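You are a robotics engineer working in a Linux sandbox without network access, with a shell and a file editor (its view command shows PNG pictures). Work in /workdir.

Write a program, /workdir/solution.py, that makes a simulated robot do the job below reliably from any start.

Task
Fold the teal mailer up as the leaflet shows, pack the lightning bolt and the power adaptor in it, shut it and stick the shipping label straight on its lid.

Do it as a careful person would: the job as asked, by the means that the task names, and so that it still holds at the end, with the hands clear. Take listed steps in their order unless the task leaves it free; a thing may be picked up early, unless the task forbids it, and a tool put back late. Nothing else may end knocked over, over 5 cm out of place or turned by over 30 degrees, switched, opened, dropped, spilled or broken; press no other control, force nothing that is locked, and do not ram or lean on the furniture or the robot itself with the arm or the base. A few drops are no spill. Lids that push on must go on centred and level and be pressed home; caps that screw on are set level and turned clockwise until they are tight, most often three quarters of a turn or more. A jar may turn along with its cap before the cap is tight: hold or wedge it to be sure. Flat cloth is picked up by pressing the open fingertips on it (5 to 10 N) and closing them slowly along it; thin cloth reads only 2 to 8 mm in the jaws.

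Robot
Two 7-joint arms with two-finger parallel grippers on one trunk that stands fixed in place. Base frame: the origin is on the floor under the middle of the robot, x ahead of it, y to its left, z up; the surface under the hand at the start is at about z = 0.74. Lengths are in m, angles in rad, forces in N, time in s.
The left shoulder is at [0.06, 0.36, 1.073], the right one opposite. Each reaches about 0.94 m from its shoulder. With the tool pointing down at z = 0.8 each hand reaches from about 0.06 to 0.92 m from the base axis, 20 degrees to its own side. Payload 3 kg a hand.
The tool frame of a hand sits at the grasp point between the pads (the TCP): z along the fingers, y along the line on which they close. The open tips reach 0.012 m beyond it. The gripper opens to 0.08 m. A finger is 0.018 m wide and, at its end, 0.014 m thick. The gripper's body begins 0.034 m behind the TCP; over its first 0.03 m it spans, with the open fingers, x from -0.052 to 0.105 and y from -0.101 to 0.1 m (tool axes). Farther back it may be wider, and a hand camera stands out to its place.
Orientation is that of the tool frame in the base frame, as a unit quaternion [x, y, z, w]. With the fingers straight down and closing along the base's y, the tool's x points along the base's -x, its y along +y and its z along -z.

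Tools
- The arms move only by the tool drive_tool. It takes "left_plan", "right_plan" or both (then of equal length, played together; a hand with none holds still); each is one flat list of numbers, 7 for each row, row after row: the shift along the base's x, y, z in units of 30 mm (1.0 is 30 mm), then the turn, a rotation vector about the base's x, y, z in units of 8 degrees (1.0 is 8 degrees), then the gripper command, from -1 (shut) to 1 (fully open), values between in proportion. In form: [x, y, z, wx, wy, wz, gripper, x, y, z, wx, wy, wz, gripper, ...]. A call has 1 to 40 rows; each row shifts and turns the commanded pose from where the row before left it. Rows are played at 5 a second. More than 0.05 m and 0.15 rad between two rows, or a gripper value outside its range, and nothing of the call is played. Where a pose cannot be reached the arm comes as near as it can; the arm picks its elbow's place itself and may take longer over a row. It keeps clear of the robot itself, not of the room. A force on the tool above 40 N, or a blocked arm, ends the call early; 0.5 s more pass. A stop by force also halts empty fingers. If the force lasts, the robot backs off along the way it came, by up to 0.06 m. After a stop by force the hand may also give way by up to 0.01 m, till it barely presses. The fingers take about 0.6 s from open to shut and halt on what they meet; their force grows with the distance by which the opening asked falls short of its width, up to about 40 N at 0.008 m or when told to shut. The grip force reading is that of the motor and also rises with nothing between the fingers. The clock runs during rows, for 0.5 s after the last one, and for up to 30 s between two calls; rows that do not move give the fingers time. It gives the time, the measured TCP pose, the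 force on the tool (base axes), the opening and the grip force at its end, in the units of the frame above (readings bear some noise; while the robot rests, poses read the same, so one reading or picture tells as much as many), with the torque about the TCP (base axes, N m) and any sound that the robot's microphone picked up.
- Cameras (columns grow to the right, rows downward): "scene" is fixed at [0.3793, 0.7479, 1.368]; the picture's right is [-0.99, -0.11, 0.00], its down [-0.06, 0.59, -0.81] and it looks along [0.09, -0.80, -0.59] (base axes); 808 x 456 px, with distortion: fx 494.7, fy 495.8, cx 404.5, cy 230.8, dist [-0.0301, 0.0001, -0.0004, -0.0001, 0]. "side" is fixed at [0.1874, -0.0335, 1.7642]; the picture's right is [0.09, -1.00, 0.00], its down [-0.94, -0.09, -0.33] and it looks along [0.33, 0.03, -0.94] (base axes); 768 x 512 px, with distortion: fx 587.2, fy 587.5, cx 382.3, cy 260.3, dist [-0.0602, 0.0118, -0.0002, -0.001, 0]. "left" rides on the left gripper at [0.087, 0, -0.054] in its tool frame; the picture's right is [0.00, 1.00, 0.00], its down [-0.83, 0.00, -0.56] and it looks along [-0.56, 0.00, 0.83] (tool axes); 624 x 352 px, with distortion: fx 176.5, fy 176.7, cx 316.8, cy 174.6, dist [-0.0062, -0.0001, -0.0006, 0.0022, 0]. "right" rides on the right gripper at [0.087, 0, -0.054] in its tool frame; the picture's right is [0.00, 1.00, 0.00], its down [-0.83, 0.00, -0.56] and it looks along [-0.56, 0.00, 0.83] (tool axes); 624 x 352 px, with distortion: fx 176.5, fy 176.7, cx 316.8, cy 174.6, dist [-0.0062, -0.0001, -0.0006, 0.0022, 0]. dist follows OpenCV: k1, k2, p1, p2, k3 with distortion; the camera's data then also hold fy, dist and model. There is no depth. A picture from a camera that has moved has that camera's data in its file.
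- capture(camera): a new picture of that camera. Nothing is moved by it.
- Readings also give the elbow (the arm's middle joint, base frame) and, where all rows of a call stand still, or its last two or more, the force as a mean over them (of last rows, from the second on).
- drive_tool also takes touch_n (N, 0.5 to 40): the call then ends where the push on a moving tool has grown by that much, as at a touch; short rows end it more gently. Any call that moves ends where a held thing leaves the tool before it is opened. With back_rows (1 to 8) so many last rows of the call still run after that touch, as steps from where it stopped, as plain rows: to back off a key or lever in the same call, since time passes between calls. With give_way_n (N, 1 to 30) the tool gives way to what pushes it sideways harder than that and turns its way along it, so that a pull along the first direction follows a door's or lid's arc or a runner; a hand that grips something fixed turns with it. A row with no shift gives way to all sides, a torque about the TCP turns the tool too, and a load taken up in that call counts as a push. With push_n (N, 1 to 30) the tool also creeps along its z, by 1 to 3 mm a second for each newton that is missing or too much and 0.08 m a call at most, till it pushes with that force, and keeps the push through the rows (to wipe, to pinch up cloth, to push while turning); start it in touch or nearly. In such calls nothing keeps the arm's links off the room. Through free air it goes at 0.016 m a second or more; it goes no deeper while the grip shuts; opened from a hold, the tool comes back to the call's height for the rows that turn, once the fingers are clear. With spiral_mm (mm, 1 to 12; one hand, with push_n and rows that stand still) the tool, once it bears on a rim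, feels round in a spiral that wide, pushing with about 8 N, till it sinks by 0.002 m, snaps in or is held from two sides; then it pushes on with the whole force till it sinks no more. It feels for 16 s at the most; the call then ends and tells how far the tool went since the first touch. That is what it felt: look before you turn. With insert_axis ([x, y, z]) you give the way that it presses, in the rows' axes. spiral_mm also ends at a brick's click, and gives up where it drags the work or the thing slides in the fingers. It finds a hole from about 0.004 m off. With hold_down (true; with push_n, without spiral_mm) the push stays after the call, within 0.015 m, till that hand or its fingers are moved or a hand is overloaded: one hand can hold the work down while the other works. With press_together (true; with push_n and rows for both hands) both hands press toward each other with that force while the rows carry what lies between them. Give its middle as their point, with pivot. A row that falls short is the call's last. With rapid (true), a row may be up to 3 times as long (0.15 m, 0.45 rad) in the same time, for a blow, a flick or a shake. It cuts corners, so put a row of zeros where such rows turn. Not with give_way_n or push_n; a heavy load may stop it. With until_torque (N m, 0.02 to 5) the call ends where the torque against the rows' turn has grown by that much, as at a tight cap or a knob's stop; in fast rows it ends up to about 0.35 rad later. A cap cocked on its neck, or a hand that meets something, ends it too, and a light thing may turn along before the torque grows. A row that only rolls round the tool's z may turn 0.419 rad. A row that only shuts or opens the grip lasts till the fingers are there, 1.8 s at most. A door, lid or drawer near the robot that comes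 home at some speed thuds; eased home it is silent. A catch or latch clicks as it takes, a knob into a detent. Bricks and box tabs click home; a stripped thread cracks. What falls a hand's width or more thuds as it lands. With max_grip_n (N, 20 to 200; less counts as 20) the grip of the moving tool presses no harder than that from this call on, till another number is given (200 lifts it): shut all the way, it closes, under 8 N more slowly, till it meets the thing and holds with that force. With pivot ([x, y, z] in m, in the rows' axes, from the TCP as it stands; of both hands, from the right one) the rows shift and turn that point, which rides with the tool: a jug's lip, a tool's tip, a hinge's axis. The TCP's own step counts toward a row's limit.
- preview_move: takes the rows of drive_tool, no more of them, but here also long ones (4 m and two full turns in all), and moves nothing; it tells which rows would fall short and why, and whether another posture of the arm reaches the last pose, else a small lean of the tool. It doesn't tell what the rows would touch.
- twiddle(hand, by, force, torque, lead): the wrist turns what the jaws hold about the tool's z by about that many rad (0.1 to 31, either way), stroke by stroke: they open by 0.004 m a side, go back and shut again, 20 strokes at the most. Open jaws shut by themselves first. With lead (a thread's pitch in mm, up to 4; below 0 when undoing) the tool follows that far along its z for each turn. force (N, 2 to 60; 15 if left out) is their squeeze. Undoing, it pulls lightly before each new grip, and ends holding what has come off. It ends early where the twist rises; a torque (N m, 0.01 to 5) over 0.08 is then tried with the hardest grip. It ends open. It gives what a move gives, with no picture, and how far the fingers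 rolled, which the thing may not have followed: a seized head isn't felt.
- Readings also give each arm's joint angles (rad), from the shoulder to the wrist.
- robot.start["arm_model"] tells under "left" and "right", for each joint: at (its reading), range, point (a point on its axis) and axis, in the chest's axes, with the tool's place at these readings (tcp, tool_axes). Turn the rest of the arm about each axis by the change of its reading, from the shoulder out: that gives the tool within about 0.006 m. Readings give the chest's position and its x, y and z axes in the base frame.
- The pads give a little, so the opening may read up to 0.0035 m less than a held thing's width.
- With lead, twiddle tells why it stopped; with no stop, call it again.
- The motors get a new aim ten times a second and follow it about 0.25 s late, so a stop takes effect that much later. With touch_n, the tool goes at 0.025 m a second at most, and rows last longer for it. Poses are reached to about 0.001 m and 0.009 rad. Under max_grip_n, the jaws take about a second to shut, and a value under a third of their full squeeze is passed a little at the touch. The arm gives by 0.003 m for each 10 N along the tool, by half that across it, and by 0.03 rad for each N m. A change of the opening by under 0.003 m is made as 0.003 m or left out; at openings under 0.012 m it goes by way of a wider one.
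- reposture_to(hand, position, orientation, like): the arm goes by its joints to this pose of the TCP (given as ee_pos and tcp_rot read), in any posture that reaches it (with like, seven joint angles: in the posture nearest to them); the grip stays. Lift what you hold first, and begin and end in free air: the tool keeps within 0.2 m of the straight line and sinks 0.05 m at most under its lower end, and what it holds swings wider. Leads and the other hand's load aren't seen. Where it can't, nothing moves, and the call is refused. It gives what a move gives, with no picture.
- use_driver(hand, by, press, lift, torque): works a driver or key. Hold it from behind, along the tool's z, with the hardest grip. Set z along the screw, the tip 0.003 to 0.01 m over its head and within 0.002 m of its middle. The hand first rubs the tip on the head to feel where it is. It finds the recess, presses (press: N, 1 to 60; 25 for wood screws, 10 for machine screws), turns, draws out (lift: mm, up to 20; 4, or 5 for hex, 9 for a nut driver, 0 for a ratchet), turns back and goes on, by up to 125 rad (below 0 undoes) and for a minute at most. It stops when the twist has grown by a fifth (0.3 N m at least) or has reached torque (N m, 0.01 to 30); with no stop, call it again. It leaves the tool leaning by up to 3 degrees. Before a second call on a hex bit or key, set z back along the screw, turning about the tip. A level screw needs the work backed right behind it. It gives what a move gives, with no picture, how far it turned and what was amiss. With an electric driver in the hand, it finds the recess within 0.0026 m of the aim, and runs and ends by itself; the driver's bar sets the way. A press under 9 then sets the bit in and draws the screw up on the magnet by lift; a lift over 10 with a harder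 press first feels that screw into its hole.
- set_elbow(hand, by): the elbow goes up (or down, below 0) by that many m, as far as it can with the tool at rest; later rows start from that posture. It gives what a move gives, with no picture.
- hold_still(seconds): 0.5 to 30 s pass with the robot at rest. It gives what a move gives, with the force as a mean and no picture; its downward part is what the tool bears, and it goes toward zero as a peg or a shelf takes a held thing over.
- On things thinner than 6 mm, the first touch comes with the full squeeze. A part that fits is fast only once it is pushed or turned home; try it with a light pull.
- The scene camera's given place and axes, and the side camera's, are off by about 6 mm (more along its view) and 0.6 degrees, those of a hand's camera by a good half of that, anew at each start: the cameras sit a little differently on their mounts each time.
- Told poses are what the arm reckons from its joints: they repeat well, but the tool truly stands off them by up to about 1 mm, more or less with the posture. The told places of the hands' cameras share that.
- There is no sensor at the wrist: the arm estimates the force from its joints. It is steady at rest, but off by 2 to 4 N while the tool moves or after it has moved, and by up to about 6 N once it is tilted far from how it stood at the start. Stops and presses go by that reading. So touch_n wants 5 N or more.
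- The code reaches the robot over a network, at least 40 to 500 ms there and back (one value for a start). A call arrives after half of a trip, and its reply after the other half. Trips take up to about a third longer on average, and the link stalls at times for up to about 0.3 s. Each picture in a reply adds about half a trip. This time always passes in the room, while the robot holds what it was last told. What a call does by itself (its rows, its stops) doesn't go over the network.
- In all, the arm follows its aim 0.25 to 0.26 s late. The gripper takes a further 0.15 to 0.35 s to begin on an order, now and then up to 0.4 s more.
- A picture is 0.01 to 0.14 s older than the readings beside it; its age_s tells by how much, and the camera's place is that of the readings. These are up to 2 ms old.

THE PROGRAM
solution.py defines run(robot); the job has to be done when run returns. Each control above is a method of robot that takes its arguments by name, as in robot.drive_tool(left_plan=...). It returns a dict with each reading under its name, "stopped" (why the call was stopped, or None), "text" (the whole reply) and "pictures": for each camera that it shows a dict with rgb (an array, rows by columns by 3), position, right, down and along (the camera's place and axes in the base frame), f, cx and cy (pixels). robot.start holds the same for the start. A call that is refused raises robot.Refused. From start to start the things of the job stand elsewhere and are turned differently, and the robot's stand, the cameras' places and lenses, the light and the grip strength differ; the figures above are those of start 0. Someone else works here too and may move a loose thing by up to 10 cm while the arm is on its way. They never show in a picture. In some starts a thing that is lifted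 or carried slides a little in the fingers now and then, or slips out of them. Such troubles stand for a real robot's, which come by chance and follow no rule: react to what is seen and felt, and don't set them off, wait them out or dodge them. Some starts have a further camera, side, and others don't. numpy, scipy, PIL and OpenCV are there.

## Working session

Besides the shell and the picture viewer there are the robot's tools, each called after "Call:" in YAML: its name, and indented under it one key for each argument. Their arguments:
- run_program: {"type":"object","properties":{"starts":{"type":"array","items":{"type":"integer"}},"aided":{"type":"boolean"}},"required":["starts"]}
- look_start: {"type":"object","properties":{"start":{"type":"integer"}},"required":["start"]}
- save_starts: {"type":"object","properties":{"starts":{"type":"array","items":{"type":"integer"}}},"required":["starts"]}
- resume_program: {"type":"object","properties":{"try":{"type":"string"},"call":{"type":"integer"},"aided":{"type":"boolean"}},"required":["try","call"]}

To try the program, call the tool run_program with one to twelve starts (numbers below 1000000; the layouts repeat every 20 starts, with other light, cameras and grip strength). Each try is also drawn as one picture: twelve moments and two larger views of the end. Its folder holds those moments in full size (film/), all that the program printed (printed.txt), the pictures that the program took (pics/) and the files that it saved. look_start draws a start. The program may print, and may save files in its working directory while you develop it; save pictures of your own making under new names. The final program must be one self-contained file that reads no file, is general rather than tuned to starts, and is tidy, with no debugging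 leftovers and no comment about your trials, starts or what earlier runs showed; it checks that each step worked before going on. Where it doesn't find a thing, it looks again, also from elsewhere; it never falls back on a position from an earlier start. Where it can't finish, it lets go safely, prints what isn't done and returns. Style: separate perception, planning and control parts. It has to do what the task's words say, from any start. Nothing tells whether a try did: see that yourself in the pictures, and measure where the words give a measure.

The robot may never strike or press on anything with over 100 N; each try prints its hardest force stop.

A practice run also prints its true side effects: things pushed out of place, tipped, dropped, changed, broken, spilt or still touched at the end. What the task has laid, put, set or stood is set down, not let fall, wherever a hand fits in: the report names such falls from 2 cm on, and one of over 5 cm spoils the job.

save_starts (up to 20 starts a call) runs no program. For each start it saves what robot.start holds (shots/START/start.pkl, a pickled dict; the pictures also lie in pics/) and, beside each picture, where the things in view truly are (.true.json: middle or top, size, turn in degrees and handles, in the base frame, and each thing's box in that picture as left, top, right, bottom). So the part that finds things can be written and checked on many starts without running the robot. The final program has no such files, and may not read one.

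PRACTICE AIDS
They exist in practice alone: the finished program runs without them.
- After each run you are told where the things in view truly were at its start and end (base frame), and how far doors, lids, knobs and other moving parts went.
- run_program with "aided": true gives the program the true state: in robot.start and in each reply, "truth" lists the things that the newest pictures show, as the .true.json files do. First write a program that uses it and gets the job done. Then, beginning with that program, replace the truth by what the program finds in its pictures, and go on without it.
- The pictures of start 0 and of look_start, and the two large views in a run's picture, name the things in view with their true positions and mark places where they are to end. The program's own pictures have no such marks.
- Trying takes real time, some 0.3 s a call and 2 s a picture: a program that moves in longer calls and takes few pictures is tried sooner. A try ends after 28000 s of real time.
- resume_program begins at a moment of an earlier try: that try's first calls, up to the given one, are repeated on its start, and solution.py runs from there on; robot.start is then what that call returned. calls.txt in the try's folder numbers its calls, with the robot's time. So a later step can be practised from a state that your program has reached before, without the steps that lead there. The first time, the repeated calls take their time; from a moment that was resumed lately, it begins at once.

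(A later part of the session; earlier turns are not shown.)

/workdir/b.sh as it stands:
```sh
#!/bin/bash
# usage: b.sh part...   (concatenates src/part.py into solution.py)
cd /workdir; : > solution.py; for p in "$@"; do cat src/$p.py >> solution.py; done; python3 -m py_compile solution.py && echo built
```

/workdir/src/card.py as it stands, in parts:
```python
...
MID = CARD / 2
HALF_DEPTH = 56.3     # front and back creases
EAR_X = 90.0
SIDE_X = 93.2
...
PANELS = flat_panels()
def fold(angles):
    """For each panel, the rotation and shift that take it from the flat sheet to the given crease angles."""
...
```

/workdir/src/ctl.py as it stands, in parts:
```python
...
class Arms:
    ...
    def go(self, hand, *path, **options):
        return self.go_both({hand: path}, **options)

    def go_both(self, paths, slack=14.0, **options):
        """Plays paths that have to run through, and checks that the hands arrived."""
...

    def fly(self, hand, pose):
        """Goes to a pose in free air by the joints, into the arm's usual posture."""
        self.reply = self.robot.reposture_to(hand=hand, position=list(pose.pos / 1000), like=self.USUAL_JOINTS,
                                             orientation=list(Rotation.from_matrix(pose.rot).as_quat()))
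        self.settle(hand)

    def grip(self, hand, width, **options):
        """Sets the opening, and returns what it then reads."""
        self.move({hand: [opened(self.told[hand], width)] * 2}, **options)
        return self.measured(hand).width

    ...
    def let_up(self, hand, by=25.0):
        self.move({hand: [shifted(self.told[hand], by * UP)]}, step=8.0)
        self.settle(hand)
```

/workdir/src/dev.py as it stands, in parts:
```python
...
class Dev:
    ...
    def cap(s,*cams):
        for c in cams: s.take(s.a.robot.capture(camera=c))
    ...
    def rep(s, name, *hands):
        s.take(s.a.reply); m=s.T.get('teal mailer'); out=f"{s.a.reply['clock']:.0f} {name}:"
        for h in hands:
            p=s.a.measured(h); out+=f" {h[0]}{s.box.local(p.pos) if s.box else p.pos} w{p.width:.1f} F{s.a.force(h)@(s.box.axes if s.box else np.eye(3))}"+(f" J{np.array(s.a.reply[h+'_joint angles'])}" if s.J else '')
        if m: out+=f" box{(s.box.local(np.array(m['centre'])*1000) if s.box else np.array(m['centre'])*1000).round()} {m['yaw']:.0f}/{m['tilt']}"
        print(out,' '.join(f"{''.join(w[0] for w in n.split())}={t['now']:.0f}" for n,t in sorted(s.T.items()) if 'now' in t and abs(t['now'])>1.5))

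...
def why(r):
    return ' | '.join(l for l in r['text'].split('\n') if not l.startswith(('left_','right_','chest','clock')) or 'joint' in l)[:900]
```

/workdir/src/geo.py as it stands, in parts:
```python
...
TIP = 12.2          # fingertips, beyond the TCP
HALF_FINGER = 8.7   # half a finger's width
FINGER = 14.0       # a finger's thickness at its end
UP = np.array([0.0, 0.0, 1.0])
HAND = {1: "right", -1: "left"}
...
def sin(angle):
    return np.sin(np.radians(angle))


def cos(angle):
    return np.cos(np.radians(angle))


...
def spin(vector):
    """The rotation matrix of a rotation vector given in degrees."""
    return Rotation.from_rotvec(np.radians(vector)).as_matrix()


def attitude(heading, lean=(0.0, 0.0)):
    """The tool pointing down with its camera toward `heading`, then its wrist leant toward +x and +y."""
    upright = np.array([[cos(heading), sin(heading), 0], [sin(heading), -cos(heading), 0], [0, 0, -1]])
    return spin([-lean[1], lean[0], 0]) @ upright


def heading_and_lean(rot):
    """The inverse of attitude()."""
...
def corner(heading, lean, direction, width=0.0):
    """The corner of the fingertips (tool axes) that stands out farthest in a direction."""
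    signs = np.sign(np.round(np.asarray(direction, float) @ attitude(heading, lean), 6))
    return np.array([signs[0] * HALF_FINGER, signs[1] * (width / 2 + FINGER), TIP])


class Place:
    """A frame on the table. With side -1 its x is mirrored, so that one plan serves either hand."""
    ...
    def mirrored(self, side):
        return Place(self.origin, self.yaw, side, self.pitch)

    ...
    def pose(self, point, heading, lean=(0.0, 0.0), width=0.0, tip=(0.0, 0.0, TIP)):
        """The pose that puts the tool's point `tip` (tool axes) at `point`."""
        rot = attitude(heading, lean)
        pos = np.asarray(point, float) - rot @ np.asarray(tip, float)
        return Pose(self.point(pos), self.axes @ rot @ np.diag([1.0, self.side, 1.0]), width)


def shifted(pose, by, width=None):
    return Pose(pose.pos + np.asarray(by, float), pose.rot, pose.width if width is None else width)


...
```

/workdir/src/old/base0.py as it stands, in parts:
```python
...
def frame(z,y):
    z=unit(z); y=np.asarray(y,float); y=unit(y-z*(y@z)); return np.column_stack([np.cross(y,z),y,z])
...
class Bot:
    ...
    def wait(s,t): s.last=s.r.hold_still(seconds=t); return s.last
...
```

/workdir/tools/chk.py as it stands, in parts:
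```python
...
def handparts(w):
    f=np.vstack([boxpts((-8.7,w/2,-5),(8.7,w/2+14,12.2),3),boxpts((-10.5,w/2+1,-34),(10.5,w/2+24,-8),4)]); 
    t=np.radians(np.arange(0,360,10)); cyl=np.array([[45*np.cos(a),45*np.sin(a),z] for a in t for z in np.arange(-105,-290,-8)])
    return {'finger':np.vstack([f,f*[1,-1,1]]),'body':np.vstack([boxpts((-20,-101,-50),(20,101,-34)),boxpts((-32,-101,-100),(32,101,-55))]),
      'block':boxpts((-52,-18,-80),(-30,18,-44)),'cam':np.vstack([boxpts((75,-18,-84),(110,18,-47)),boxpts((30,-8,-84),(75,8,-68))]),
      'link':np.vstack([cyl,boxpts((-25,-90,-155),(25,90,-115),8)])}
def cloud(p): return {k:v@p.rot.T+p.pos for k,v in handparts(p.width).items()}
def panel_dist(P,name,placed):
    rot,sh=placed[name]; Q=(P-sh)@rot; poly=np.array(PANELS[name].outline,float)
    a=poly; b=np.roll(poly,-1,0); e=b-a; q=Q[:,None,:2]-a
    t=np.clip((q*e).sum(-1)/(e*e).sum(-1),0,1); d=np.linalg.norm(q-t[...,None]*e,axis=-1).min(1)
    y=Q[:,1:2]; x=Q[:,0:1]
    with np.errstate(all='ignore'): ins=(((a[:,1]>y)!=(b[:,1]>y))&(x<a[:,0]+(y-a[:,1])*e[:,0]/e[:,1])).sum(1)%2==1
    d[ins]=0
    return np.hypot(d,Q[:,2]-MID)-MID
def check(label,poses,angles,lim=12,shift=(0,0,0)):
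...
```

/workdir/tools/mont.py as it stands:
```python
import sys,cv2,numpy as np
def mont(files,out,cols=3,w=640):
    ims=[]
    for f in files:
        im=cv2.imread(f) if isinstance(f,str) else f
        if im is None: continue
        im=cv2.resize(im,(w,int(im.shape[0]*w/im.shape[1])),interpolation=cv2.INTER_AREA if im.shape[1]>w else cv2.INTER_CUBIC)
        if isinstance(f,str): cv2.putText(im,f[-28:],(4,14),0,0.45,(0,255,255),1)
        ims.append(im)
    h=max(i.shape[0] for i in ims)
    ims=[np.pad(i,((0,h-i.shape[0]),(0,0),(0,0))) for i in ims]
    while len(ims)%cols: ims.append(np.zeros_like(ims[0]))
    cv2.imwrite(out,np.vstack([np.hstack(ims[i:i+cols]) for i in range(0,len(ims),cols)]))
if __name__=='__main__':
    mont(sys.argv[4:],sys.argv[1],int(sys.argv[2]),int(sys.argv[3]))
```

Call:
resume_program:
  try: "033_start16"
  call: 61
  aided: true

```text
start 16: the program ran to its end; ended at 222 s after 15 calls; force stops 0; side effects: order box left inner is still touched; picture: runs/034_start16/film.png
truly, at the start (base frame, m): teal mailer middle [0.423, 0.002, 0.741], turned -82.0 degrees; lightning bolt middle [0.537, 0.267, 0.748], turned -145.0 degrees; teal mailer inside top [0.427, 0.002, 0.743], turned -82.0 degrees; power adaptor middle [0.549, 0.404, 0.751], turned 160.0 degrees; shipping label middle [0.602, -0.355, 0.815], turned -65.0 degrees; label feeder middle [0.637, -0.339, 0.777], turned -65.0 degrees; teal mailer left lid wing middle [0.582, 0.13, 0.741], turned to 0.0 degrees (shut 90.0, open 0.0); teal mailer right back ear middle [0.525, -0.1, 0.741], turned to 0.0 degrees (shut 90.0, open 0.0); teal mailer right inner wall middle [0.45, -0.191, 0.741], turned to 0.0 degrees (shut 90.0, open 0.0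); teal mailer right wall top middle [0.445, -0.157, 0.741], turned to 0.0 degrees (shut 90.0, open 0.0); teal mailer left back ear middle [0.493, 0.127, 0.741], turned to 0.0 degrees (shut 90.0, open 0.0); teal mailer right lid wing middle [0.611, -0.079, 0.741], turned to 0.0 degrees (shut 90.0, open 0.0); teal mailer right outer wall middle [0.44, -0.122, 0.741], turned to -0.0 degrees (shut 90.0, open 0.0); teal mailer left inner wall middle [0.397, 0.194, 0.741], turned to 0.0 degrees (shut 90.0, open 0.0); pink neon reel middle [0.875, 0.38, 0.758], turned 12.0 degrees; teal mailer left wall top middle [0.401, 0.16, 0.741], turned to 0.0 degrees (shut 90.0, open 0.0)
truly, at the end (base frame, m): teal mailer middle [0.413, 0.0, 0.742], turned -89.0 degrees; lightning bolt middle [0.537, 0.267, 0.748], turned -145.0 degrees; teal mailer inside top [0.417, 0.0, 0.743], turned -89.0 degrees; power adaptor middle [0.549, 0.404, 0.751], turned 160.0 degrees; shipping label middle [0.602, -0.355, 0.815], turned -65.0 degrees; teal mailer left inner wall middle [0.412, 0.194, 0.741], turned to 0.3 degrees (shut 90.0, open 0.0); teal mailer left wall top middle [0.412, 0.16, 0.741], turned to -0.3 degrees (shut 90.0, open 0.0); teal mailer front wall middle [0.353, 0.0, 0.773], turned to 83.6 degrees (shut 90.0, open 0.0); teal mailer left outer wall middle [0.412, 0.125, 0.742], turned to -0.0 degrees (shut 90.0, open 0.0); teal mailer left front ear middle [0.352, 0.115, 0.771], turned to -0.8 degrees (shut 90.0, open 0.0); teal mailer left back ear middle [0.474, 0.116, 0.771], turned to -1.4 degrees (shut 90.0, open 0.0); teal mailer right front ear middle [0.354, -0.115, 0.771], turned to -0.8 degrees (shut 90.0, open 0.0); teal mailer left lid wing middle [0.481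, 0.106, 0.859], turned to 0.2 degrees (shut 90.0, open 0.0); teal mailer right outer wall middle [0.414, -0.125, 0.742], turned to -0.0 degrees (shut 90.0, open 0.0); teal mailer back wall middle [0.474, 0.001, 0.773], turned to 81.7 degrees (shut 90.0, open 0.0); teal mailer right wall top middle [0.415, -0.16, 0.742], turned to 0.0 degrees (shut 90.0, open 0.0)
truly, parts that move: teal mailer left lid wing turns from 90 (shut) to 0 (open) degrees: 0 at the start, 0 to 0.3 on the way, 0.2 at the end; teal mailer right back ear turns from 90 (shut) to 0 (open) degrees: 0 at the start, -14.3 to 0 on the way, -1.4 at the end; teal mailer right inner wall turns from 90 (shut) to 0 (open) degrees: 0 at the start, 0 to 0 on the way, 0 at the end; teal mailer right wall top turns from 90 (shut) to 0 (open) degrees: 0 at the start, 0 to 0 on the way, 0 at the end; teal mailer left back ear turns from 90 (shut) to 0 (open) degrees: 0 at the start, -14.3 to 0 on the way, -1.4 at the end; teal mailer right lid wing turns from 90 (shut) to 0 (open) degrees: 0 at the start, 0 to 0 on the way, 0 at the end; teal mailer right outer wall turns from 90 (shut) to 0 (open) degrees: -0 at the start, -0 to 0.3 on the way, -0 at the end; teal mailer left inner wall turns from 90 (shut) to 0 (open) degrees: 0 at the start, 0 to 0.4 on the way, 0.3 at the end
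161 at: r[  28.6 -109.1   58.4] w0.0 F[0.6 0.  0.5] J[-1.3 -0.3  2.4  2.6  0.7  0.3  0.4] box[-0.  1.  2.] -91/0 bw=83 fw=68
166 over: r[ 27.  -19.   47.9] w0.0 F[ 0.2 -8.5 10. ] box[-0.  5.  1.] -90/0 bw=82 fw=141 lfe=-8 l=5 rfe=-8
168 free: r[  27.7 -109.5   58.5] w0.0 F[-2.2  0.1  1.8] box[-0.  5.  2.] -90/0 bw=82 fw=78
174 over: r[ 26.6 -19.5  47.7] w0.0 F[ 1.2 -7.8  7.8] box[-0.  6.  1.] -90/0 bw=82 fw=140 lfe=-7 l=5 rfe=-7
178 over: r[ 26.6 -18.7  46.6] w0.0 F[ 2.1 -8.3  5.9] box[-0.  6.  1.] -90/0 bw=82 fw=142 lfe=-12 l=5 rfe=-12
180 free: r[  27.3 -108.9   58.7] w0.0 F[ 0.6 -0.5  0.8] box[-0.  6.  2.] -90/0 bw=82 fw=83
185 over: r[ 26.  -19.2  47.8] w0.0 F[-0.8 -6.8  7.4] box[-0.  7.  1.] -89/0 bw=82 fw=140 lfe=-6 l=5 rfe=-6
196 over: r[ 26.1 -18.8  47.2] w0.0 F[-0.7 -5.3  4.9] box[-0.  7.  1.] -89/0 bw=82 fw=141 lfe=-10 l=5 rfe=-10
199 free: r[  26.5 -110.1   59.4] w0.0 F[-0.5 -0.9 -0.3] box[-0.  7.  2.] -89/0 bw=82 fw=84
220 later: r[  26.4 -109.7   59.5] w0.0 F[-1.3 -0.9 -0.2] box[-0.  6.  2.] -89/0 bw=82 fw=84
```

```bash
cd /workdir && cat > src/s3.py <<'E'

UPRIGHT = {"front": 86.0, "back": 82.0}


def wall_hold(frame, width, x=-66.0, radius=52.0, angle=UPRIGHT["front"]):
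    """The jaws astride the front wall near its -x end, leaning out of the other hand's way."""
    point = (x, -HALF_DEPTH - radius * cos(angle), MID + radius * sin(angle))
    rot = spin([90 - angle, 0, 0]) @ attitude(180, (-20, 0))
    return frame.pose(point, *heading_and_lean(rot), width, tip=(0, 0, 0))


def ear_push(frame, way, angle, heading, lean, reach, z, width=0.0, gap=0.0):
    """A fingertip on the outside of the back (way 1) or front (way -1) ear, which stands at `angle`."""
    outward = np.array([sin(angle), way * cos(angle), 0])
    along = np.array([cos(angle), -way * sin(angle), 0])
    hinge = np.array([EAR_X, way * (HALF_DEPTH + 0.1 * z), z])
    tip = corner(heading, lean, -outward)
    tip[1] += way * (width / 2 + FINGER / 2) * bool(width)
    return frame.pose(hinge + reach * along + (MID + gap) * outward, heading, lean, width, tip)
E
cat > /tmp/t.py <<'E'
exec(open('/workdir/tools/chk.py').read()); exec(open('/workdir/src/s3.py').read())
A={'front':86,'back':82,'lid':3}
H=wall_hold(O,3)
check('hold',[H],A); check('hold open',[wall_hold(O,30)],A)
check('hold2',[wall_hold(O,30,x=-62)],{**A,'left outer':90,'left top':90,'left inner':90,'left front ear':90,'left back ear':90})
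# back ear
for e,hd,ln,d,z in [(-15,0,(42,0),44,40),(0,0,(42,0),44,40),(15,-10,(40,-5),44,40),(30,-25,(33,-12),44,40),(45,-45,(20,-15),42,38),(60,-65,(12,-14),40,36),(75,-80,(6,-12),40,35),(90,-90,(3,-10),40,35),(120,-90,(3,-12),40,35),(150,-90,(5,-18),40,33),(165,-90,(5,-22),40,33)]:
    p=ear_push(O,1,e,hd,ln,d,z); check(f'{e} {p.pos.round()}',[H,p],{**A,'right back ear':max(e,0)})
E
python3 /tmp/t.py
```

```text
hold 0finger/front -0
hold open 
hold2 
-15 [134.  87.  55.] 0finger/front -0; 1body/right wing 11; 1block/right wing -1; HH block-body 178
0 [142.  76.  49.] 0finger/front -0; 1finger/right back ear -1; 1block/right wing 0; 1cam/table 10; HH block-body 185
15 [150.  62.  43.] 0finger/front -0; 1finger/right back ear -1; 1block/right wing 5; 1cam/table 7; HH block-body 175
30 [148.  47.  44.] 0finger/front -0; 1finger/right back ear -1; 1block/right wing 4; HH block-body 144
45 [129.  44.  52.] 0finger/front -0; 1finger/right back ear -1; 1body/right wing 6; 1block/right wing -1; HH block-body 93
60 [123.  37.  49.] 0finger/front -0; 1finger/right back ear -1; 1body/right wing 10; 1block/right wing -1; HH block-body 80
75 [115.  30.  48.] 0finger/front -0; 1finger/right back ear -1; 1block/lid 10; 1block/right wing -1; HH block-body 62
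90 [106.  26.  48.] 0finger/front -0; 1finger/right back ear -1; 1block/lid 7; 1block/right wing -1; HH block-body 50
120 [86. 13. 44.] 0finger/front -0; 1finger/right back ear -0; 1block/lid 11; 1block/right wing 11; HH block-body 24
150 [71. 26. 41.] 0finger/front -0; 1finger/right back ear 1; 1block/lid 4; 1block/right wing 4; 1cam/front -1; 1cam/right front ear -0; HH block-body 18
165 [67. 35. 40.] 0finger/front -0; 1finger/right back ear 1; 1block/lid -1; 1block/right wing -1; 1cam/front -1; 1cam/right front ear 1; HH block-body 18
```

```bash
cd /workdir && cat >> tools/chk.py <<'E'
_HP={}
def clear(p,angles,names=None,skip=(),others=(),detail=False):
    """smallest clearance of the hand (fingers only against panels not in skip)"""
    w=round(p.width)
    if w not in _HP:
        hp=handparts(w); _HP[w]={k:v[::3] if k!='finger' else v[::5] for k,v in hp.items()}
    placed=fold(angles); best=(99,'')
    for k,v in _HP[w].items():
        P=v@p.rot.T+p.pos
        if k!='finger': best=min(best,(P[:,2].min()-3,k+'/table'))
        for n in names or PANELS:
            if k=='finger' and n in skip: continue
            best=min(best,(panel_dist(P,n,placed).min(),k+'/'+n))
        for T in others: best=min(best,(T.query(P)[0].min()-25,k+'/hand'))
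    return best if detail else best[0]
def tree(p): return cKDTree(np.vstack(list(cloud(p).values())))
E
python3 - <<'E'
s=open('/workdir/src/s3.py').read()
i=s.index('def ear_push')
s=s[:i]+'''def ear_push(frame, way, angle, heading, lean, reach, z, width):
    """A fingertip on the outside of the back (way 1) or front (way -1) ear, which stands at `angle`."""
    outward = np.array([sin(angle), way * cos(angle), 0])
    along = np.array([cos(angle), -way * sin(angle), 0])
    hinge = np.array([EAR_X, way * (HALF_DEPTH + 0.1 * z), z])
    facing = -outward @ attitude(heading, lean)
    tip = np.array([np.clip(4 * facing[0], -1, 1) * HALF_FINGER, way * (width / 2 + FINGER * (facing[1] * way > 0)), TIP])
    return frame.pose(hinge + reach * along + MID * outward, heading, lean, width, tip)
'''
open('/workdir/src/s3.py','w').write(s)
E
cat > /tmp/t.py <<'E'
exec(open('/workdir/tools/chk.py').read()); exec(open('/workdir/src/s3.py').read())
from scipy.optimize import minimize
A={'front':86,'back':84,'lid':3}
H=wall_hold(O,3,x=-62); T=[tree(H)]
N=['right wing','lid','back','front','right front ear','right back ear']
for e in (-12,10,30,50,70,90,120,150):
    res=[]
    for hd in (10,-10,-30,-50,-70,-90,-100):
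        best=(-99,)
        for lx in (0,15,28,38):
            for ly in (-20,-10,0,12):
                p=ear_push(O,1,e,hd,(lx,ly),42,38,80)
                c=clear(p,{**A,'right back ear':max(e,0)},N,('right back ear',),T,True); best=max(best,(round(c[0]-0.05*np.hypot(lx,ly)),lx,ly,c[1]))
        res.append(f'{hd}:{best[:3]}')
    print(e,*res)
E
time python3 /tmp/t.py
```

```text
-12 10:(11, 38, 0) -10:(8, 38, -20) -30:(7, 38, -20) -50:(-1, 38, -10) -70:(-1, 0, 0) -90:(-1, 0, 0) -100:(1, 28, 12)
10 10:(13, 38, 0) -10:(15, 38, -10) -30:(9, 38, -20) -50:(8, 28, -20) -70:(4, 28, -20) -90:(-1, 0, 0) -100:(-1, 0, 0)
30 10:(3, 28, 12) -10:(8, 28, 0) -30:(8, 28, -10) -50:(14, 28, -20) -70:(14, 28, -20) -90:(8, 15, -20) -100:(3, 15, -20)
50 10:(0, 38, 12) -10:(3, 38, 0) -30:(11, 28, 0) -50:(14, 28, -10) -70:(14, 28, -20) -90:(19, 15, -20) -100:(14, 15, -20)
70 10:(-1, 0, 0) -10:(-1, 0, 0) -30:(0, 28, 0) -50:(12, 28, 0) -70:(11, 28, -10) -90:(15, 15, -20) -100:(16, 0, -20)
90 10:(-1, 0, 0) -10:(-1, 0, 0) -30:(-1, 0, 0) -50:(5, 28, -20) -70:(13, 15, -20) -90:(18, 0, -20) -100:(18, 0, -20)
120 10:(-1, 0, 0) -10:(-1, 0, 0) -30:(-1, 0, 0) -50:(-1, 0, 0) -70:(6, 28, -20) -90:(18, 0, -20) -100:(20, 0, -20)
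150 10:(-1, 0, 0) -10:(-1, 0, 0) -30:(-1, 0, 0) -50:(-1, 0, 0) -70:(-1, 0, 0) -90:(3, 0, -20) -100:(9, 0, -20)
real	0m12.226s
user	0m12.330s
sys	0m0.061s
```

```bash
cd /workdir && cat > src/s3.py <<'E'

HELD = 85.0   # the front wall's angle in the holding hand


def wall_hold(frame, width, radius=52.0, roll=0.0):
    """The jaws astride the front wall near its -x end, with the box tipped by `roll` about its -x edge."""
    edge = np.array([-SIDE_X, 0, 0])
    point = np.array([-62, -HALF_DEPTH - radius * cos(HELD), MID + radius * sin(HELD)])
    tipped = spin([0, -roll, 0])
    rot = tipped @ spin([90 - HELD, 0, 0]) @ attitude(180, (-26, 0))
    return frame.pose(edge + tipped @ (point - edge), *heading_and_lean(rot), width, tip=(0, 0, 0))


def ear_push(frame, way, angle, heading, lean, reach=40.0, z=38.0, width=80.0):
    """A fingertip on the outside of the back (way 1) or front (way -1) ear, which stands at `angle`."""
    outward = np.array([sin(angle), way * cos(angle), 0])
    along = np.array([cos(angle), -way * sin(angle), 0])
    hinge = np.array([EAR_X, way * (HALF_DEPTH + 0.1 * z), z])
    facing = np.clip(-4 * outward @ attitude(heading, lean), -1, 1)
    tip = np.array([facing[0] * HALF_FINGER, way * (width + FINGER) / 2 + facing[1] * FINGER / 2, TIP])
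    return frame.pose(hinge + reach * along + MID * outward, heading, lean, width, tip)


def back_ear_push(frame, angle):
    keys = np.array([(-15, -10, 36, -8), (10, -25, 36, -15), (30, -50, 28, -20), (50, -75, 22, -20),
                     (70, -90, 12, -20), (90, -95, 0, -18), (150, -100, 0, -14)])
    heading, *lean = (np.interp(angle, keys[:, 0], column) for column in keys.T[1:])
    return ear_push(frame, 1, angle, heading, lean)


def fold_ears(arms, frame, d):
    hand = HAND[frame.side]
    out = frame.axes @ (1, 0, 0)
    start = back_ear_push(frame, -18)
    arms.go(hand, shifted(start, 40 * out + 130 * UP), shifted(start, 40 * out + 20 * UP), start)
    for part in (range(-10, 51, 10), range(60, 101, 10), range(110, 151, 10), (160,)):
        arms.go(hand, *[back_ear_push(frame, angle) for angle in part], step=15); d.cap(hand); d.rep(part[-1], hand)
    arms.wait(3); d.rep('dwell', hand)
    arms.go(hand, *[back_ear_push(frame, angle) for angle in range(150, 69, -20)], shifted(back_ear_push(frame, 70), 60 * UP + 10 * out))
    start = ear_push(frame, -1, -18, 0, (0, 0))
    arms.go(hand, frame.pose((170, -70, 110), -45, width=80), shifted(start, 60 * UP), start); d.cap('scene'); d.rep('start', hand)
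    arms.go(hand, *[ear_push(frame, -1, angle, 0, (0, 0)) for angle in range(-10, 147, 12)], step=15)
    arms.wait(3); d.rep('dwell', hand)
    arms.go(hand, *[ear_push(frame, -1, angle, 0, (0, 0)) for angle in range(130, 69, -20)])
    arms.go(hand, shifted(arms.told[hand], 70 * UP + 20 * out)); d.cap('scene'); d.rep('ears', hand)
E
python3 - <<'E'
s=open('/workdir/src/ctl.py').read()
s=s.replace('''    def fly(self''','''    def wait(self, seconds):
        self.reply = self.robot.hold_still(seconds=seconds)

    def fly(self''')
open('/workdir/src/ctl.py','w').write(s)
E
cat > src/x4.py <<'E'

def main(a,d):
    box=Place([413,0,740],-89.3); d.box=box; arms=a
    F=box.mirrored(-1)
    a.go('right',shifted(a.told['right'],70*UP))
    a.USUAL_JOINTS=[0.0,0.7,0.9,2.6,-1.3,0.9,0.0]
    a.fly('right',shifted(wall_hold(F,30,130),80*UP)); 
    a.go('right',wall_hold(F,30,110),wall_hold(F,30)); print(a.grip('right',0)); d.J=True; d.rep('pinch','right'); d.J=False
    a.let_up('left'); a.go('left',shifted(a.told['left'],100*UP))
    fold_ears(a,F,d)
E
./b.sh geo card ctl dev s0 s2 s3 x4; tail -2 runs/034_start16/calls.txt
cat > /tmp/t.py <<'E'
exec(open('/workdir/tools/chk.py').read()); exec(open('/workdir/src/s3.py').read())
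A={'front':85,'back':82,'lid':3}
H=wall_hold(O,3); check('h',[wall_hold(O,30)],A)
for e in (-18,0,30,60,90,120,150,160): check(e,[H,back_ear_push(O,e)],{**A,'right back ear':max(e,0)},lim=10)
for e in (-18,0,30,60,90,120,146): check(e,[H,ear_push(O,-1,e,0,(0,0))],{**A,'right back ear':85,'right front ear':max(e,0)},lim=10)
E
python3 /tmp/t.py
```

```text
built
75 220.9 s capture
76 221.6 s capture
h 0body/front 11
-18 0finger/front -0; 1finger/right back ear 3; 1body/right wing 0; HH block-body 176
0 0finger/front -0; 1finger/right back ear -1; 1body/right wing 6; HH block-body 169
30 0finger/front -0; 1finger/right back ear -1; HH block-body 147
60 0finger/front -0; 1finger/right back ear -0; HH block-body 125
90 0finger/front -0; 1finger/right back ear -0; HH block-body 78
120 0finger/front -0; 1finger/right back ear 0; HH block-body 56
150 0finger/front -0; 1finger/right back ear 1; 1block/right wing 6; 1cam/front 8; HH block-body 50
160 0finger/front -0; 1finger/right back ear 1; 1body/lid 9; 1block/right wing 0; 1cam/front 6; 1cam/right front ear 9; HH block-body 52
-18 0finger/front -0; 1finger/right front ear 1; HH block-block 105
0 0finger/front -0; 1finger/right front ear -1; HH block-block 113
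30 0finger/front -0; 1finger/right front ear -0; HH block-block 117
60 0finger/front -0; 1finger/right front ear -0; HH block-block 103
90 0finger/front -0; 1finger/right front ear -1; HH block-block 83
120 0finger/front -0; 1finger/right front ear -0; HH block-block 63
146 0finger/front -0; 1finger/right front ear -1; HH block-block 49
```

```bash
cd /workdir && python3 - <<'E'
s=open('/workdir/src/s3.py').read()
s=s.replace("start = back_ear_push(frame, -18)","start = shifted(back_ear_push(frame, 0), frame.axes @ (3, 14, 0))")
s=s.replace("[(-15, -10, 36, -8), (10, -25, 36, -15),","[(0, -10, 39, -8), (12, -25, 36, -15),")
s=s.replace("range(-10, 51, 10), range(60","range(0, 51, 10), range(60")
open('/workdir/src/s3.py','w').write(s)
E
./b.sh geo card ctl dev s0 s2 s3 x4
```

```text
built
```

Call:
resume_program:
  try: "034_start16"
  call: 76
  aided: true

```text
start 16: the program ran to its end; ended at 273 s after 24 calls; force stops 0; side effects: order box front is still touched; picture: runs/035_start16/film.png
truly, at the start (base frame, m): teal mailer middle [0.423, 0.002, 0.741], turned -82.0 degrees; lightning bolt middle [0.537, 0.267, 0.748], turned -145.0 degrees; teal mailer inside top [0.427, 0.002, 0.743], turned -82.0 degrees; power adaptor middle [0.549, 0.404, 0.751], turned 160.0 degrees; shipping label middle [0.602, -0.355, 0.815], turned -65.0 degrees; label feeder middle [0.637, -0.339, 0.777], turned -65.0 degrees; teal mailer left lid wing middle [0.582, 0.13, 0.741], turned to 0.0 degrees (shut 90.0, open 0.0); teal mailer right back ear middle [0.525, -0.1, 0.741], turned to 0.0 degrees (shut 90.0, open 0.0); teal mailer right inner wall middle [0.45, -0.191, 0.741], turned to 0.0 degrees (shut 90.0, open 0.0); teal mailer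 right wall top middle [0.445, -0.157, 0.741], turned to 0.0 degrees (shut 90.0, open 0.0); teal mailer left back ear middle [0.493, 0.127, 0.741], turned to 0.0 degrees (shut 90.0, open 0.0); teal mailer right lid wing middle [0.611, -0.079, 0.741], turned to 0.0 degrees (shut 90.0, open 0.0); teal mailer right outer wall middle [0.44, -0.122, 0.741], turned to -0.0 degrees (shut 90.0, open 0.0); teal mailer left inner wall middle [0.397, 0.194, 0.741], turned to 0.0 degrees (shut 90.0, open 0.0); pink neon reel middle [0.875, 0.38, 0.758], turned 12.0 degrees; teal mailer left wall top middle [0.401, 0.16, 0.741], turned to 0.0 degrees (shut 90.0, open 0.0)
truly, at the end (base frame, m): teal mailer middle [0.412, 0.001, 0.742], turned -89.0 degrees; lightning bolt middle [0.537, 0.267, 0.748], turned -145.0 degrees; teal mailer inside top [0.416, 0.001, 0.743], turned -89.0 degrees; power adaptor middle [0.549, 0.404, 0.751], turned 160.0 degrees; shipping label middle [0.602, -0.355, 0.815], turned -65.0 degrees; teal mailer right front ear middle [0.355, -0.115, 0.772], turned to -0.8 degrees (shut 90.0, open 0.0); teal mailer front wall middle [0.353, 0.0, 0.773], turned to 85.0 degrees (shut 90.0, open 0.0); teal mailer right outer wall middle [0.414, -0.124, 0.742], turned to 0.1 degrees (shut 90.0, open 0.0); teal mailer left front ear middle [0.377, 0.093, 0.774], turned to 84.1 degrees (shut 90.0, open 0.0); teal mailer right wall top middle [0.415, -0.159, 0.742], turned to 0.0 degrees (shut 90.0, open 0.0); teal mailer left outer wall middle [0.411, 0.126, 0.742], turned to 0.1 degrees (shut 90.0, open 0.0); teal mailer right back ear middle [0.482, -0.113, 0.769], turned to -1.4 degrees (shut 90.0, open 0.0); teal mailer left wall top middle [0.41, 0.161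, 0.742], turned to -0.2 degrees (shut 90.0, open 0.0); teal mailer back wall middle [0.481, 0.002, 0.771], turned to 68.1 degrees (shut 90.0, open 0.0); teal mailer left back ear middle [0.456, 0.093, 0.779], turned to 86.0 degrees (shut 90.0, open 0.0); teal mailer left inner wall middle [0.41, 0.195, 0.742], turned to 0.2 degrees (shut 90.0, open 0.0)
truly, parts that move: teal mailer left lid wing turns from 90 (shut) to 0 (open) degrees: 0 at the start, 0 to 19.7 on the way, 19.7 at the end; teal mailer right back ear turns from 90 (shut) to 0 (open) degrees: 0 at the start, -1.4 to 0 on the way, -1.4 at the end; teal mailer right inner wall turns from 90 (shut) to 0 (open) degrees: 0 at the start, 0 to 0 on the way, -0 at the end; teal mailer right wall top turns from 90 (shut) to 0 (open) degrees: 0 at the start, 0 to 0 on the way, 0 at the end; teal mailer left back ear turns from 90 (shut) to 0 (open) degrees: 0 at the start, -1.4 to 147 on the way, 86 at the end; teal mailer right lid wing turns from 90 (shut) to 0 (open) degrees: 0 at the start, 0 to 0 on the way, 0 at the end; teal mailer right outer wall turns from 90 (shut) to 0 (open) degrees: -0 at the start, -0 to 0.1 on the way, 0.1 at the end; teal mailer left inner wall turns from 90 (shut) to 0 (open) degrees: 0 at the start, 0 to 0.4 on the way, 0.2 at the end
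2.9
231 pinch: r[ 62.  -61.2  53.9] w2.9 F[ 0.1 -0.3  2.6] J[-0.9  1.1  1.1  2.6 -2.   0.5  0.2] box[0. 0. 2.] -90/0 bw=82 fw=85
241 50: l[-168.8   51.1   37.4] w79.8 F[-0.3  1.4  0.9] box[-1. -1.  2.] -89/0 fw=85 lbe=47
244 100: l[-139.4    9.8   47.3] w79.8 F[-5.9  3.5  0. ] box[4. 2. 2.] -91/0 fw=85 lbe=93 llw=11
246 150: l[-106.8   18.6   45.2] w80.0 F[ 1.1 -2.2 -0.5] box[0. 1. 2.] -90/0 bw=70 fw=85 lbe=141 llw=20
248 160: l[-104.1   24.6   45.7] w79.8 F[-0.7 -1.4 -1.8] box[0. 0. 2.] -90/0 bw=66 fw=85 lbe=147 llw=20
253 dwell: l[-104.1   24.6   45.7] w79.8 F[-0.9 -1.2 -2.1] box[0. 0. 2.] -90/0 bw=66 fw=85 lbe=147 llw=20
260 start: l[-118.7 -126.6   49.7] w80.0 F[0.7 0.7 0.8] box[-1.  0.  2.] -89/0 bw=67 fw=85
269 dwell: l[-65.5 -75.8  49.9] w80.0 F[-1.   1.7 -0.7] box[-1. -1.  2.] -89/0 bw=68 fw=85 lbe=86 lfe=146
272 ears: l[-132.9  -76.4  119.9] w80.0 F[ 1.1 -0.7 -0.7] box[-1. -1.  2.] -89/0 bw=68 fw=85 lbe=86 lfe=84
```

```bash
cd /workdir && ls runs/035_start16/pics runs/035_start16/film; python3 tools/mont.py view/m.png 2 700 runs/035_start16/pics/*left.png runs/035_start16/pics/*scene.png
```

```text
runs/035_start16/film:
00_151s.png
01_161s.png
02_174s.png
03_185s.png
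04_196s.png
05_220s.png
06_232s.png
07_247s.png
08_260s.png
09_261s.png
10_272s.png
11_273s.png

runs/035_start16/pics:
105_side.json
105_side.png
115_left.json
115_left.png
117_left.json
117_left.png
120_left.json
120_left.png
122_left.json
122_left.png
127_scene.json
127_scene.png
132_scene.json
132_scene.png
```

View /workdir/view/m.png

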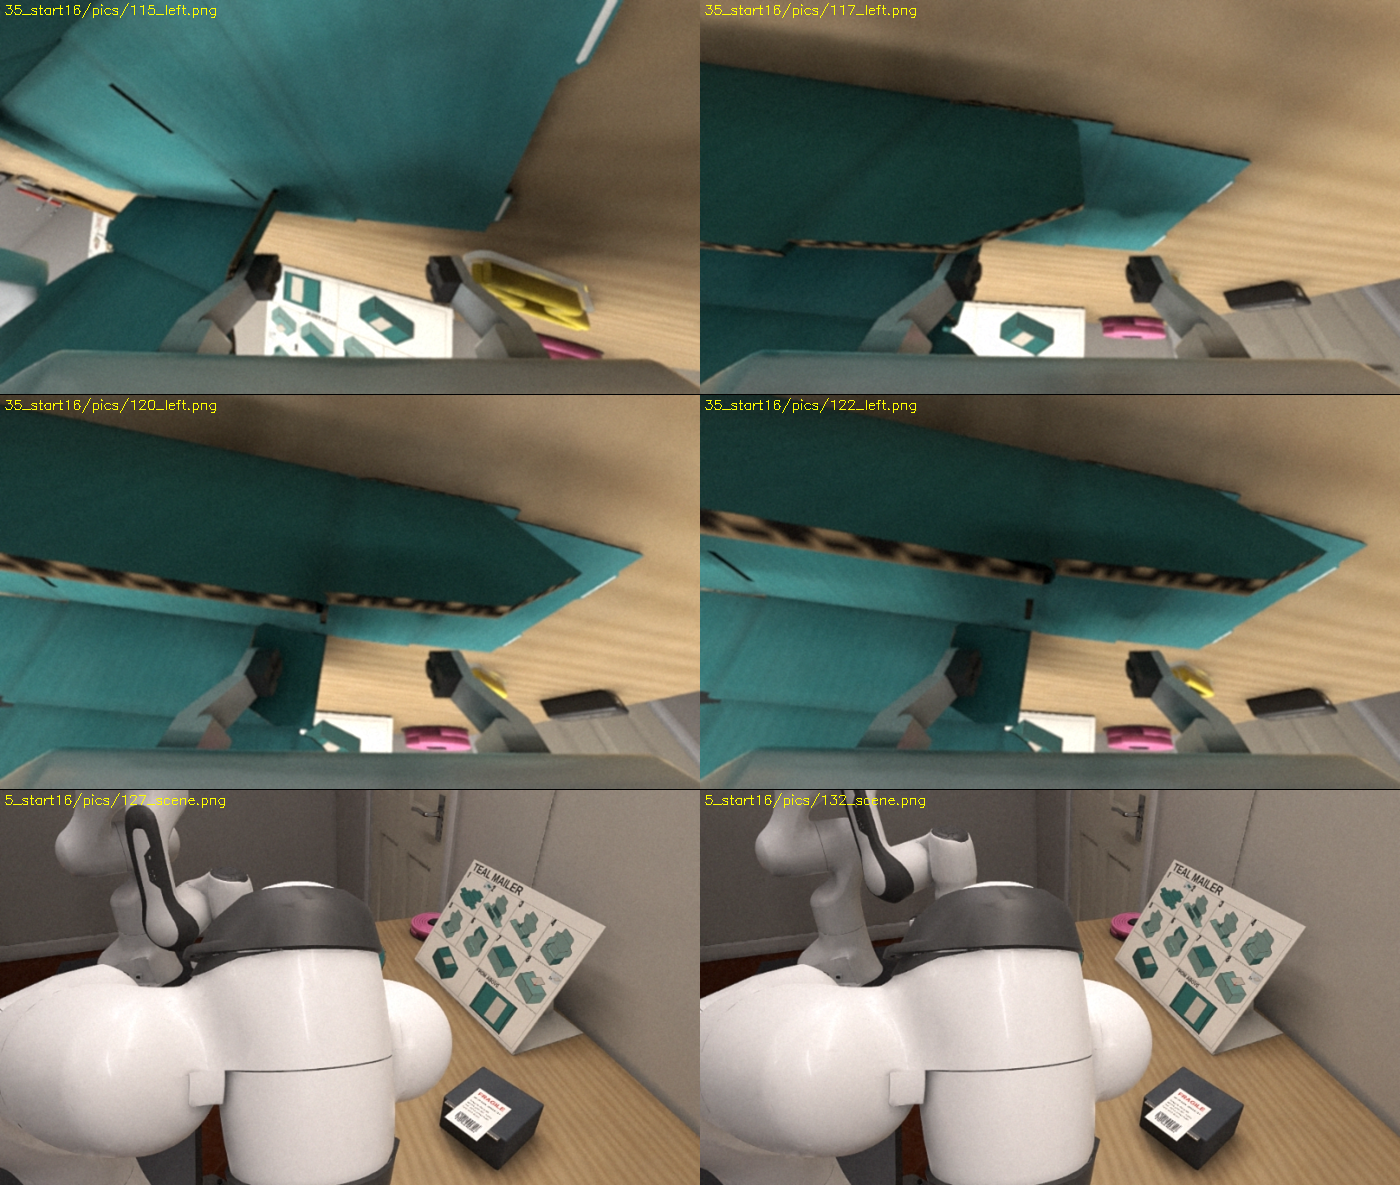

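```bash
cd /workdir && python3 - <<'E'
s=open('/workdir/src/s3.py').read()
s=s.replace('''def ear_push(frame, way, angle, heading, lean, reach=40.0, z=38.0, width=80.0):''','''def ear_push(frame, way, angle, heading, lean, wall=HELD, reach=40.0, z=38.0, width=80.0):''')
s=s.replace("way * (HALF_DEPTH + 0.1 * z), z])","way * (HALF_DEPTH + z * cos(wall)), z])")
open('/workdir/src/s3.py','w').write(s)
E
cat > /tmp/t.py <<'E'
exec(open('/workdir/tools/chk.py').read()); exec(open('/workdir/src/s3.py').read())
A={'front':85,'lid':3}
H=wall_hold(O,3); T=[tree(H)]
W=lambda e: np.interp(e,(0,15,80,100,120,150),(82,96,98,92,78,67))
N=['right wing','lid','back','front','right front ear','right back ear']
for e in (0,15,30,50,70,90,105,120,150):
    print('old',e,clear(back_ear_push(O,e),{**A,'back':W(e),'right back ear':e},N,('right back ear',),T,True))
for e in (0,15,30,50,70,90,105,120,148):
    res=[]
    for hd in (10,-10,-30,-50,-70,-90,-105):
        best=(-99,)
        for lx in (0,12,24,36):
            for ly in (-26,-18,-8,0):
                p=ear_push(O,1,e,hd,(lx,ly),W(e),44,37,80)
                c=clear(p,{**A,'back':W(e),'right back ear':e},N,('right back ear',),T,True); best=max(best,(round(c[0]-0.05*np.hypot(lx,ly)),lx,ly,c[1]))
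        if best[0]>0: res.append(f'{hd}:{best}')
    print(e,*res)
E
time python3 /tmp/t.py
```

```text
old 0 (np.float64(11.10043291090596), 'body/right wing')
old 15 (np.float64(0.6429991083389175), 'body/right wing')
old 30 (np.float64(-1.0026878280494758), 'body/right wing')
old 50 (np.float64(-1.38115702449598), 'body/right wing')
old 70 (np.float64(-1.065462414386381), 'body/right wing')
old 90 (np.float64(-1.1632090820766947), 'block/right wing')
old 105 (np.float64(12.633987590888507), 'block/right wing')
old 120 (np.float64(21.59395118533084), 'cam/right front ear')
old 150 (np.float64(9.318248926591027), 'cam/front')
0 10:(16, 36, 0, 'body/right wing') -10:(9, 36, -8, 'body/right wing') -30:(12, 36, -18, 'body/right wing') -50:(8, 24, -26, 'body/right wing') -70:(8, 24, -26, 'body/right wing')
15 10:(17, 36, 0, 'body/right wing') -10:(18, 36, -18, 'cam/table') -30:(9, 36, -18, 'body/right wing') -50:(4, 24, -26, 'body/right wing')
30 10:(13, 36, 0, 'body/right wing') -10:(13, 36, -8, 'cam/table') -30:(8, 36, -8, 'cam/table') -50:(6, 24, -26, 'body/right wing') -70:(6, 24, -26, 'body/right wing')
50 10:(4, 36, 0, 'body/right wing') -10:(7, 36, 0, 'cam/table') -30:(4, 24, -8, 'body/right wing') -50:(10, 24, -26, 'block/right wing') -70:(13, 24, -26, 'body/right wing') -90:(10, 12, -26, 'body/right wing') -105:(3, 12, -26, 'body/right wing')
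70 -10:(1, 36, 0, 'body/right wing') -30:(1, 36, 0, 'cam/table') -50:(7, 24, -8, 'body/right wing') -70:(13, 24, -18, 'body/right wing') -90:(17, 12, -26, 'body/right wing') -105:(10, 12, -26, 'body/right wing')
90 -70:(10, 24, -8, 'block/right wing') -90:(13, 12, -26, 'block/right wing') -105:(17, 12, -26, 'body/right wing')
105 -70:(11, 12, -26, 'body/front') -90:(19, 0, -18, 'block/right wing') -105:(21, 12, -18, 'body/lid')
120 -50:(6, 12, -26, 'block/right wing') -70:(9, 0, -18, 'block/right wing') -90:(16, 0, -26, 'cam/right front ear') -105:(24, 0, -8, 'body/right back ear')
148 -50:(5, 24, -26, 'body/right wing') -70:(7, 0, -18, 'cam/right front ear') -90:(14, 0, -8, 'block/right wing') -105:(15, 0, -8, 'cam/front')
real	0m15.108s
user	0m15.215s
sys	0m0.036s
```

```bash
cd /workdir && python3 - <<'E'
s=open('/workdir/src/s3.py').read()
i=s.index('def back_ear_push')
s=s[:i]+'''def back_ear_push(frame, angle):
    """The hand rolls and leans to get past the lid's wing, while the ear pulls its wall in and then out."""
    keys = np.array([(0, -18, 37, -14, 84), (15, -25, 36, -20, 90), (30, -55, 26, -28, 93), (50, -75, 20, -30, 94),
                     (70, -90, 12, -29, 93), (90, -100, 8, -26, 88), (105, -102, 2, -21, 83), (150, -102, 0, -10, 67)])
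    heading, *lean, wall = (np.interp(angle, keys[:, 0], column) for column in keys.T[1:])
    return ear_push(frame, 1, angle, heading, lean, wall, reach=43.0, z=37.0)


def fold_ears(arms, frame, d):
    hand = HAND[frame.side]
    out = frame.axes @ (1, 0, 0)
    start = ear_push(frame, -1, -18, 0, (0, 0))
    arms.go(hand, shifted(start, 90 * UP), start)
    arms.go(hand, *[ear_push(frame, -1, angle, 0, (0, 0)) for angle in range(-10, 147, 12)], step=15)
    arms.wait(3); d.rep('dwell', hand)
    start = shifted(back_ear_push(frame, 0), frame.axes @ (3, 14, 0))
    arms.go(hand, *[ear_push(frame, -1, angle, 0, (0, 0)) for angle in range(130, 69, -20)],
            frame.pose((175, -60, 110), 0, width=80), shifted(start, 50 * out + 50 * UP), shifted(start, 25 * out), start)
    for part in (range(0, 31, 10), range(40, 71, 10), range(80, 101, 10), range(110, 151, 10)):
        arms.go(hand, *[back_ear_push(frame, angle) for angle in part], step=15); d.cap(hand); d.rep(part[-1], hand)
    arms.wait(3); d.rep('dwell', hand)
    arms.go(hand, *[back_ear_push(frame, angle) for angle in range(135, 74, -15)], shifted(back_ear_push(frame, 75), 40 * UP + 30 * out))
    d.cap('side'); d.rep('ears', hand)


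def right_back_wall(arms, frame, d):
    """Nudges the lid's top edge until the back wall stands upright again."""
    hand = HAND[frame.side]

    def at(x, y, z):
        return frame.pose((x, y, z), 0, width=0)

    arms.go(hand, at(230, 30, 260), at(50, 190, 260), at(40, 190, 200), at(40, 62, 205)); d.cap('side'); d.rep('nudge', hand)
    arms.go(hand, at(40, 130, 215), at(60, 130, 270), at(250, 60, 250)); d.cap('side'); d.rep('nudged', hand)
'''
open('/workdir/src/s3.py','w').write(s)
E
cat > src/x4.py <<'E'

def main(a,d):
    box=Place([413,0,740],-89.3); d.box=box; arms=a
    F=box.mirrored(-1); a.told['right']=wall_hold(F,0)
    fold_ears(a,F,d)
    right_back_wall(a,F,d)
E
./b.sh geo card ctl dev s0 s2 s3 x4; sed -n 76,86p runs/035_start16/calls.txt
cat > /tmp/t.py <<'E'
exec(open('/workdir/tools/chk.py').read()); exec(open('/workdir/src/s3.py').read())
A={'front':85,'back':82,'lid':3,'right front ear':84}
H=wall_hold(O,3); T=[tree(H)]
W=lambda e: np.interp(e,(0,15,80,100,120,150),(82,94,95,90,78,67))
for e in (0,15,22,30,40,50,70,90,105,120,150):
    print(e,clear(back_ear_push(O,e),{**A,'back':W(e),'right back ear':e},None,('right back ear',),T,True))
E
python3 /tmp/t.py
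```

```text
built
76 221.6 s capture
77 223.5 s drive_tool
78 226.6 s reposture_to
79 228.8 s drive_tool
80 230.6 s drive_tool
81 232.4 s drive_tool
82 234.1 s drive_tool
83 237.2 s drive_tool
84 240.6 s drive_tool
85 241.1 s capture
86 243.7 s drive_tool
0 (np.float64(11.893951137660277), 'body/right wing')
15 (np.float64(13.614389964684971), 'body/right wing')
22 (np.float64(10.112992540124761), 'body/right wing')
30 (np.float64(12.867637253653637), 'body/right wing')
40 (np.float64(14.82217350732585), 'cam/table')
50 (np.float64(14.590177525158232), 'cam/table')
70 (np.float64(12.419589512463187), 'finger/right front ear')
90 (np.float64(10.300282156310779), 'finger/right front ear')
105 (np.float64(7.629408390031774), 'finger/right front ear')
120 (np.float64(12.077313844774189), 'body/right front ear')
150 (np.float64(11.804433792731835), 'cam/front')
```

```bash
cd /workdir && cat >> src/s3.py <<'E'


def roll_side(arms, frame, d):
    worker, holder = HAND[frame.side], HAND[-frame.side]

    def ramp(x, z, heading, lean):
        return frame.pose((x, 5, z), heading, (lean, 0), 0, corner(heading, (lean, 0), (-1, 0, 0)))

    def astride(x, z, lean, width):
        """By the end of the outer finger's pad."""
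        return frame.pose((x, 8, z), -90, (lean, 0), width, (0, -width / 2, TIP))

    def rep(name):
        d.cap(worker); d.rep(name, worker, holder)

    arms.go_both({holder: [wall_hold(frame, 0, roll=angle) for angle in range(2, 18, 3)], worker: [ramp(270, 140, 0, 35)]})
    arms.go(worker, ramp(212, 58, 0, 35), ramp(190, 48, 0, 35), step=20); rep('under')
    arms.go(holder, *[wall_hold(frame, 0, roll=angle) for angle in range(15, -1, -3)]); rep('down')
    arms.go(worker, ramp(175, 70, 0, 33), ramp(160, 91, -30, 30), step=10); rep('A1')
    arms.go(worker, ramp(139, 103, -70, 25), ramp(119, 106, -90, 25), ramp(97, 99, -90, 30), step=10); rep('A2')
    for key in ((161, 62, 30, 60), (142, 48, 35, 60), (133, 38, 35, 60), (112, 48, 26, 48), (94, 50, 16, 46), (94, 32, 12, 40),
                (94, 27, 8, 26), (94.5, 27, 4, 16), (95, 27, 0, 10)):
        arms.go(worker, astride(*key), astride(*key), step=5); rep(key)
    print(arms.grip(worker, 0), why(arms.reply)[-200:]); rep('shut')
    arms.grip(worker, 30); rep('open')
    arms.go(worker, astride(105, 130, 0, 30)); d.cap('side'); rep('done')
E
cat >> src/x4.py <<'E'
    roll_side(a,F,d)
E
./b.sh geo card ctl dev s0 s2 s3 x4
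```

```text
built
```

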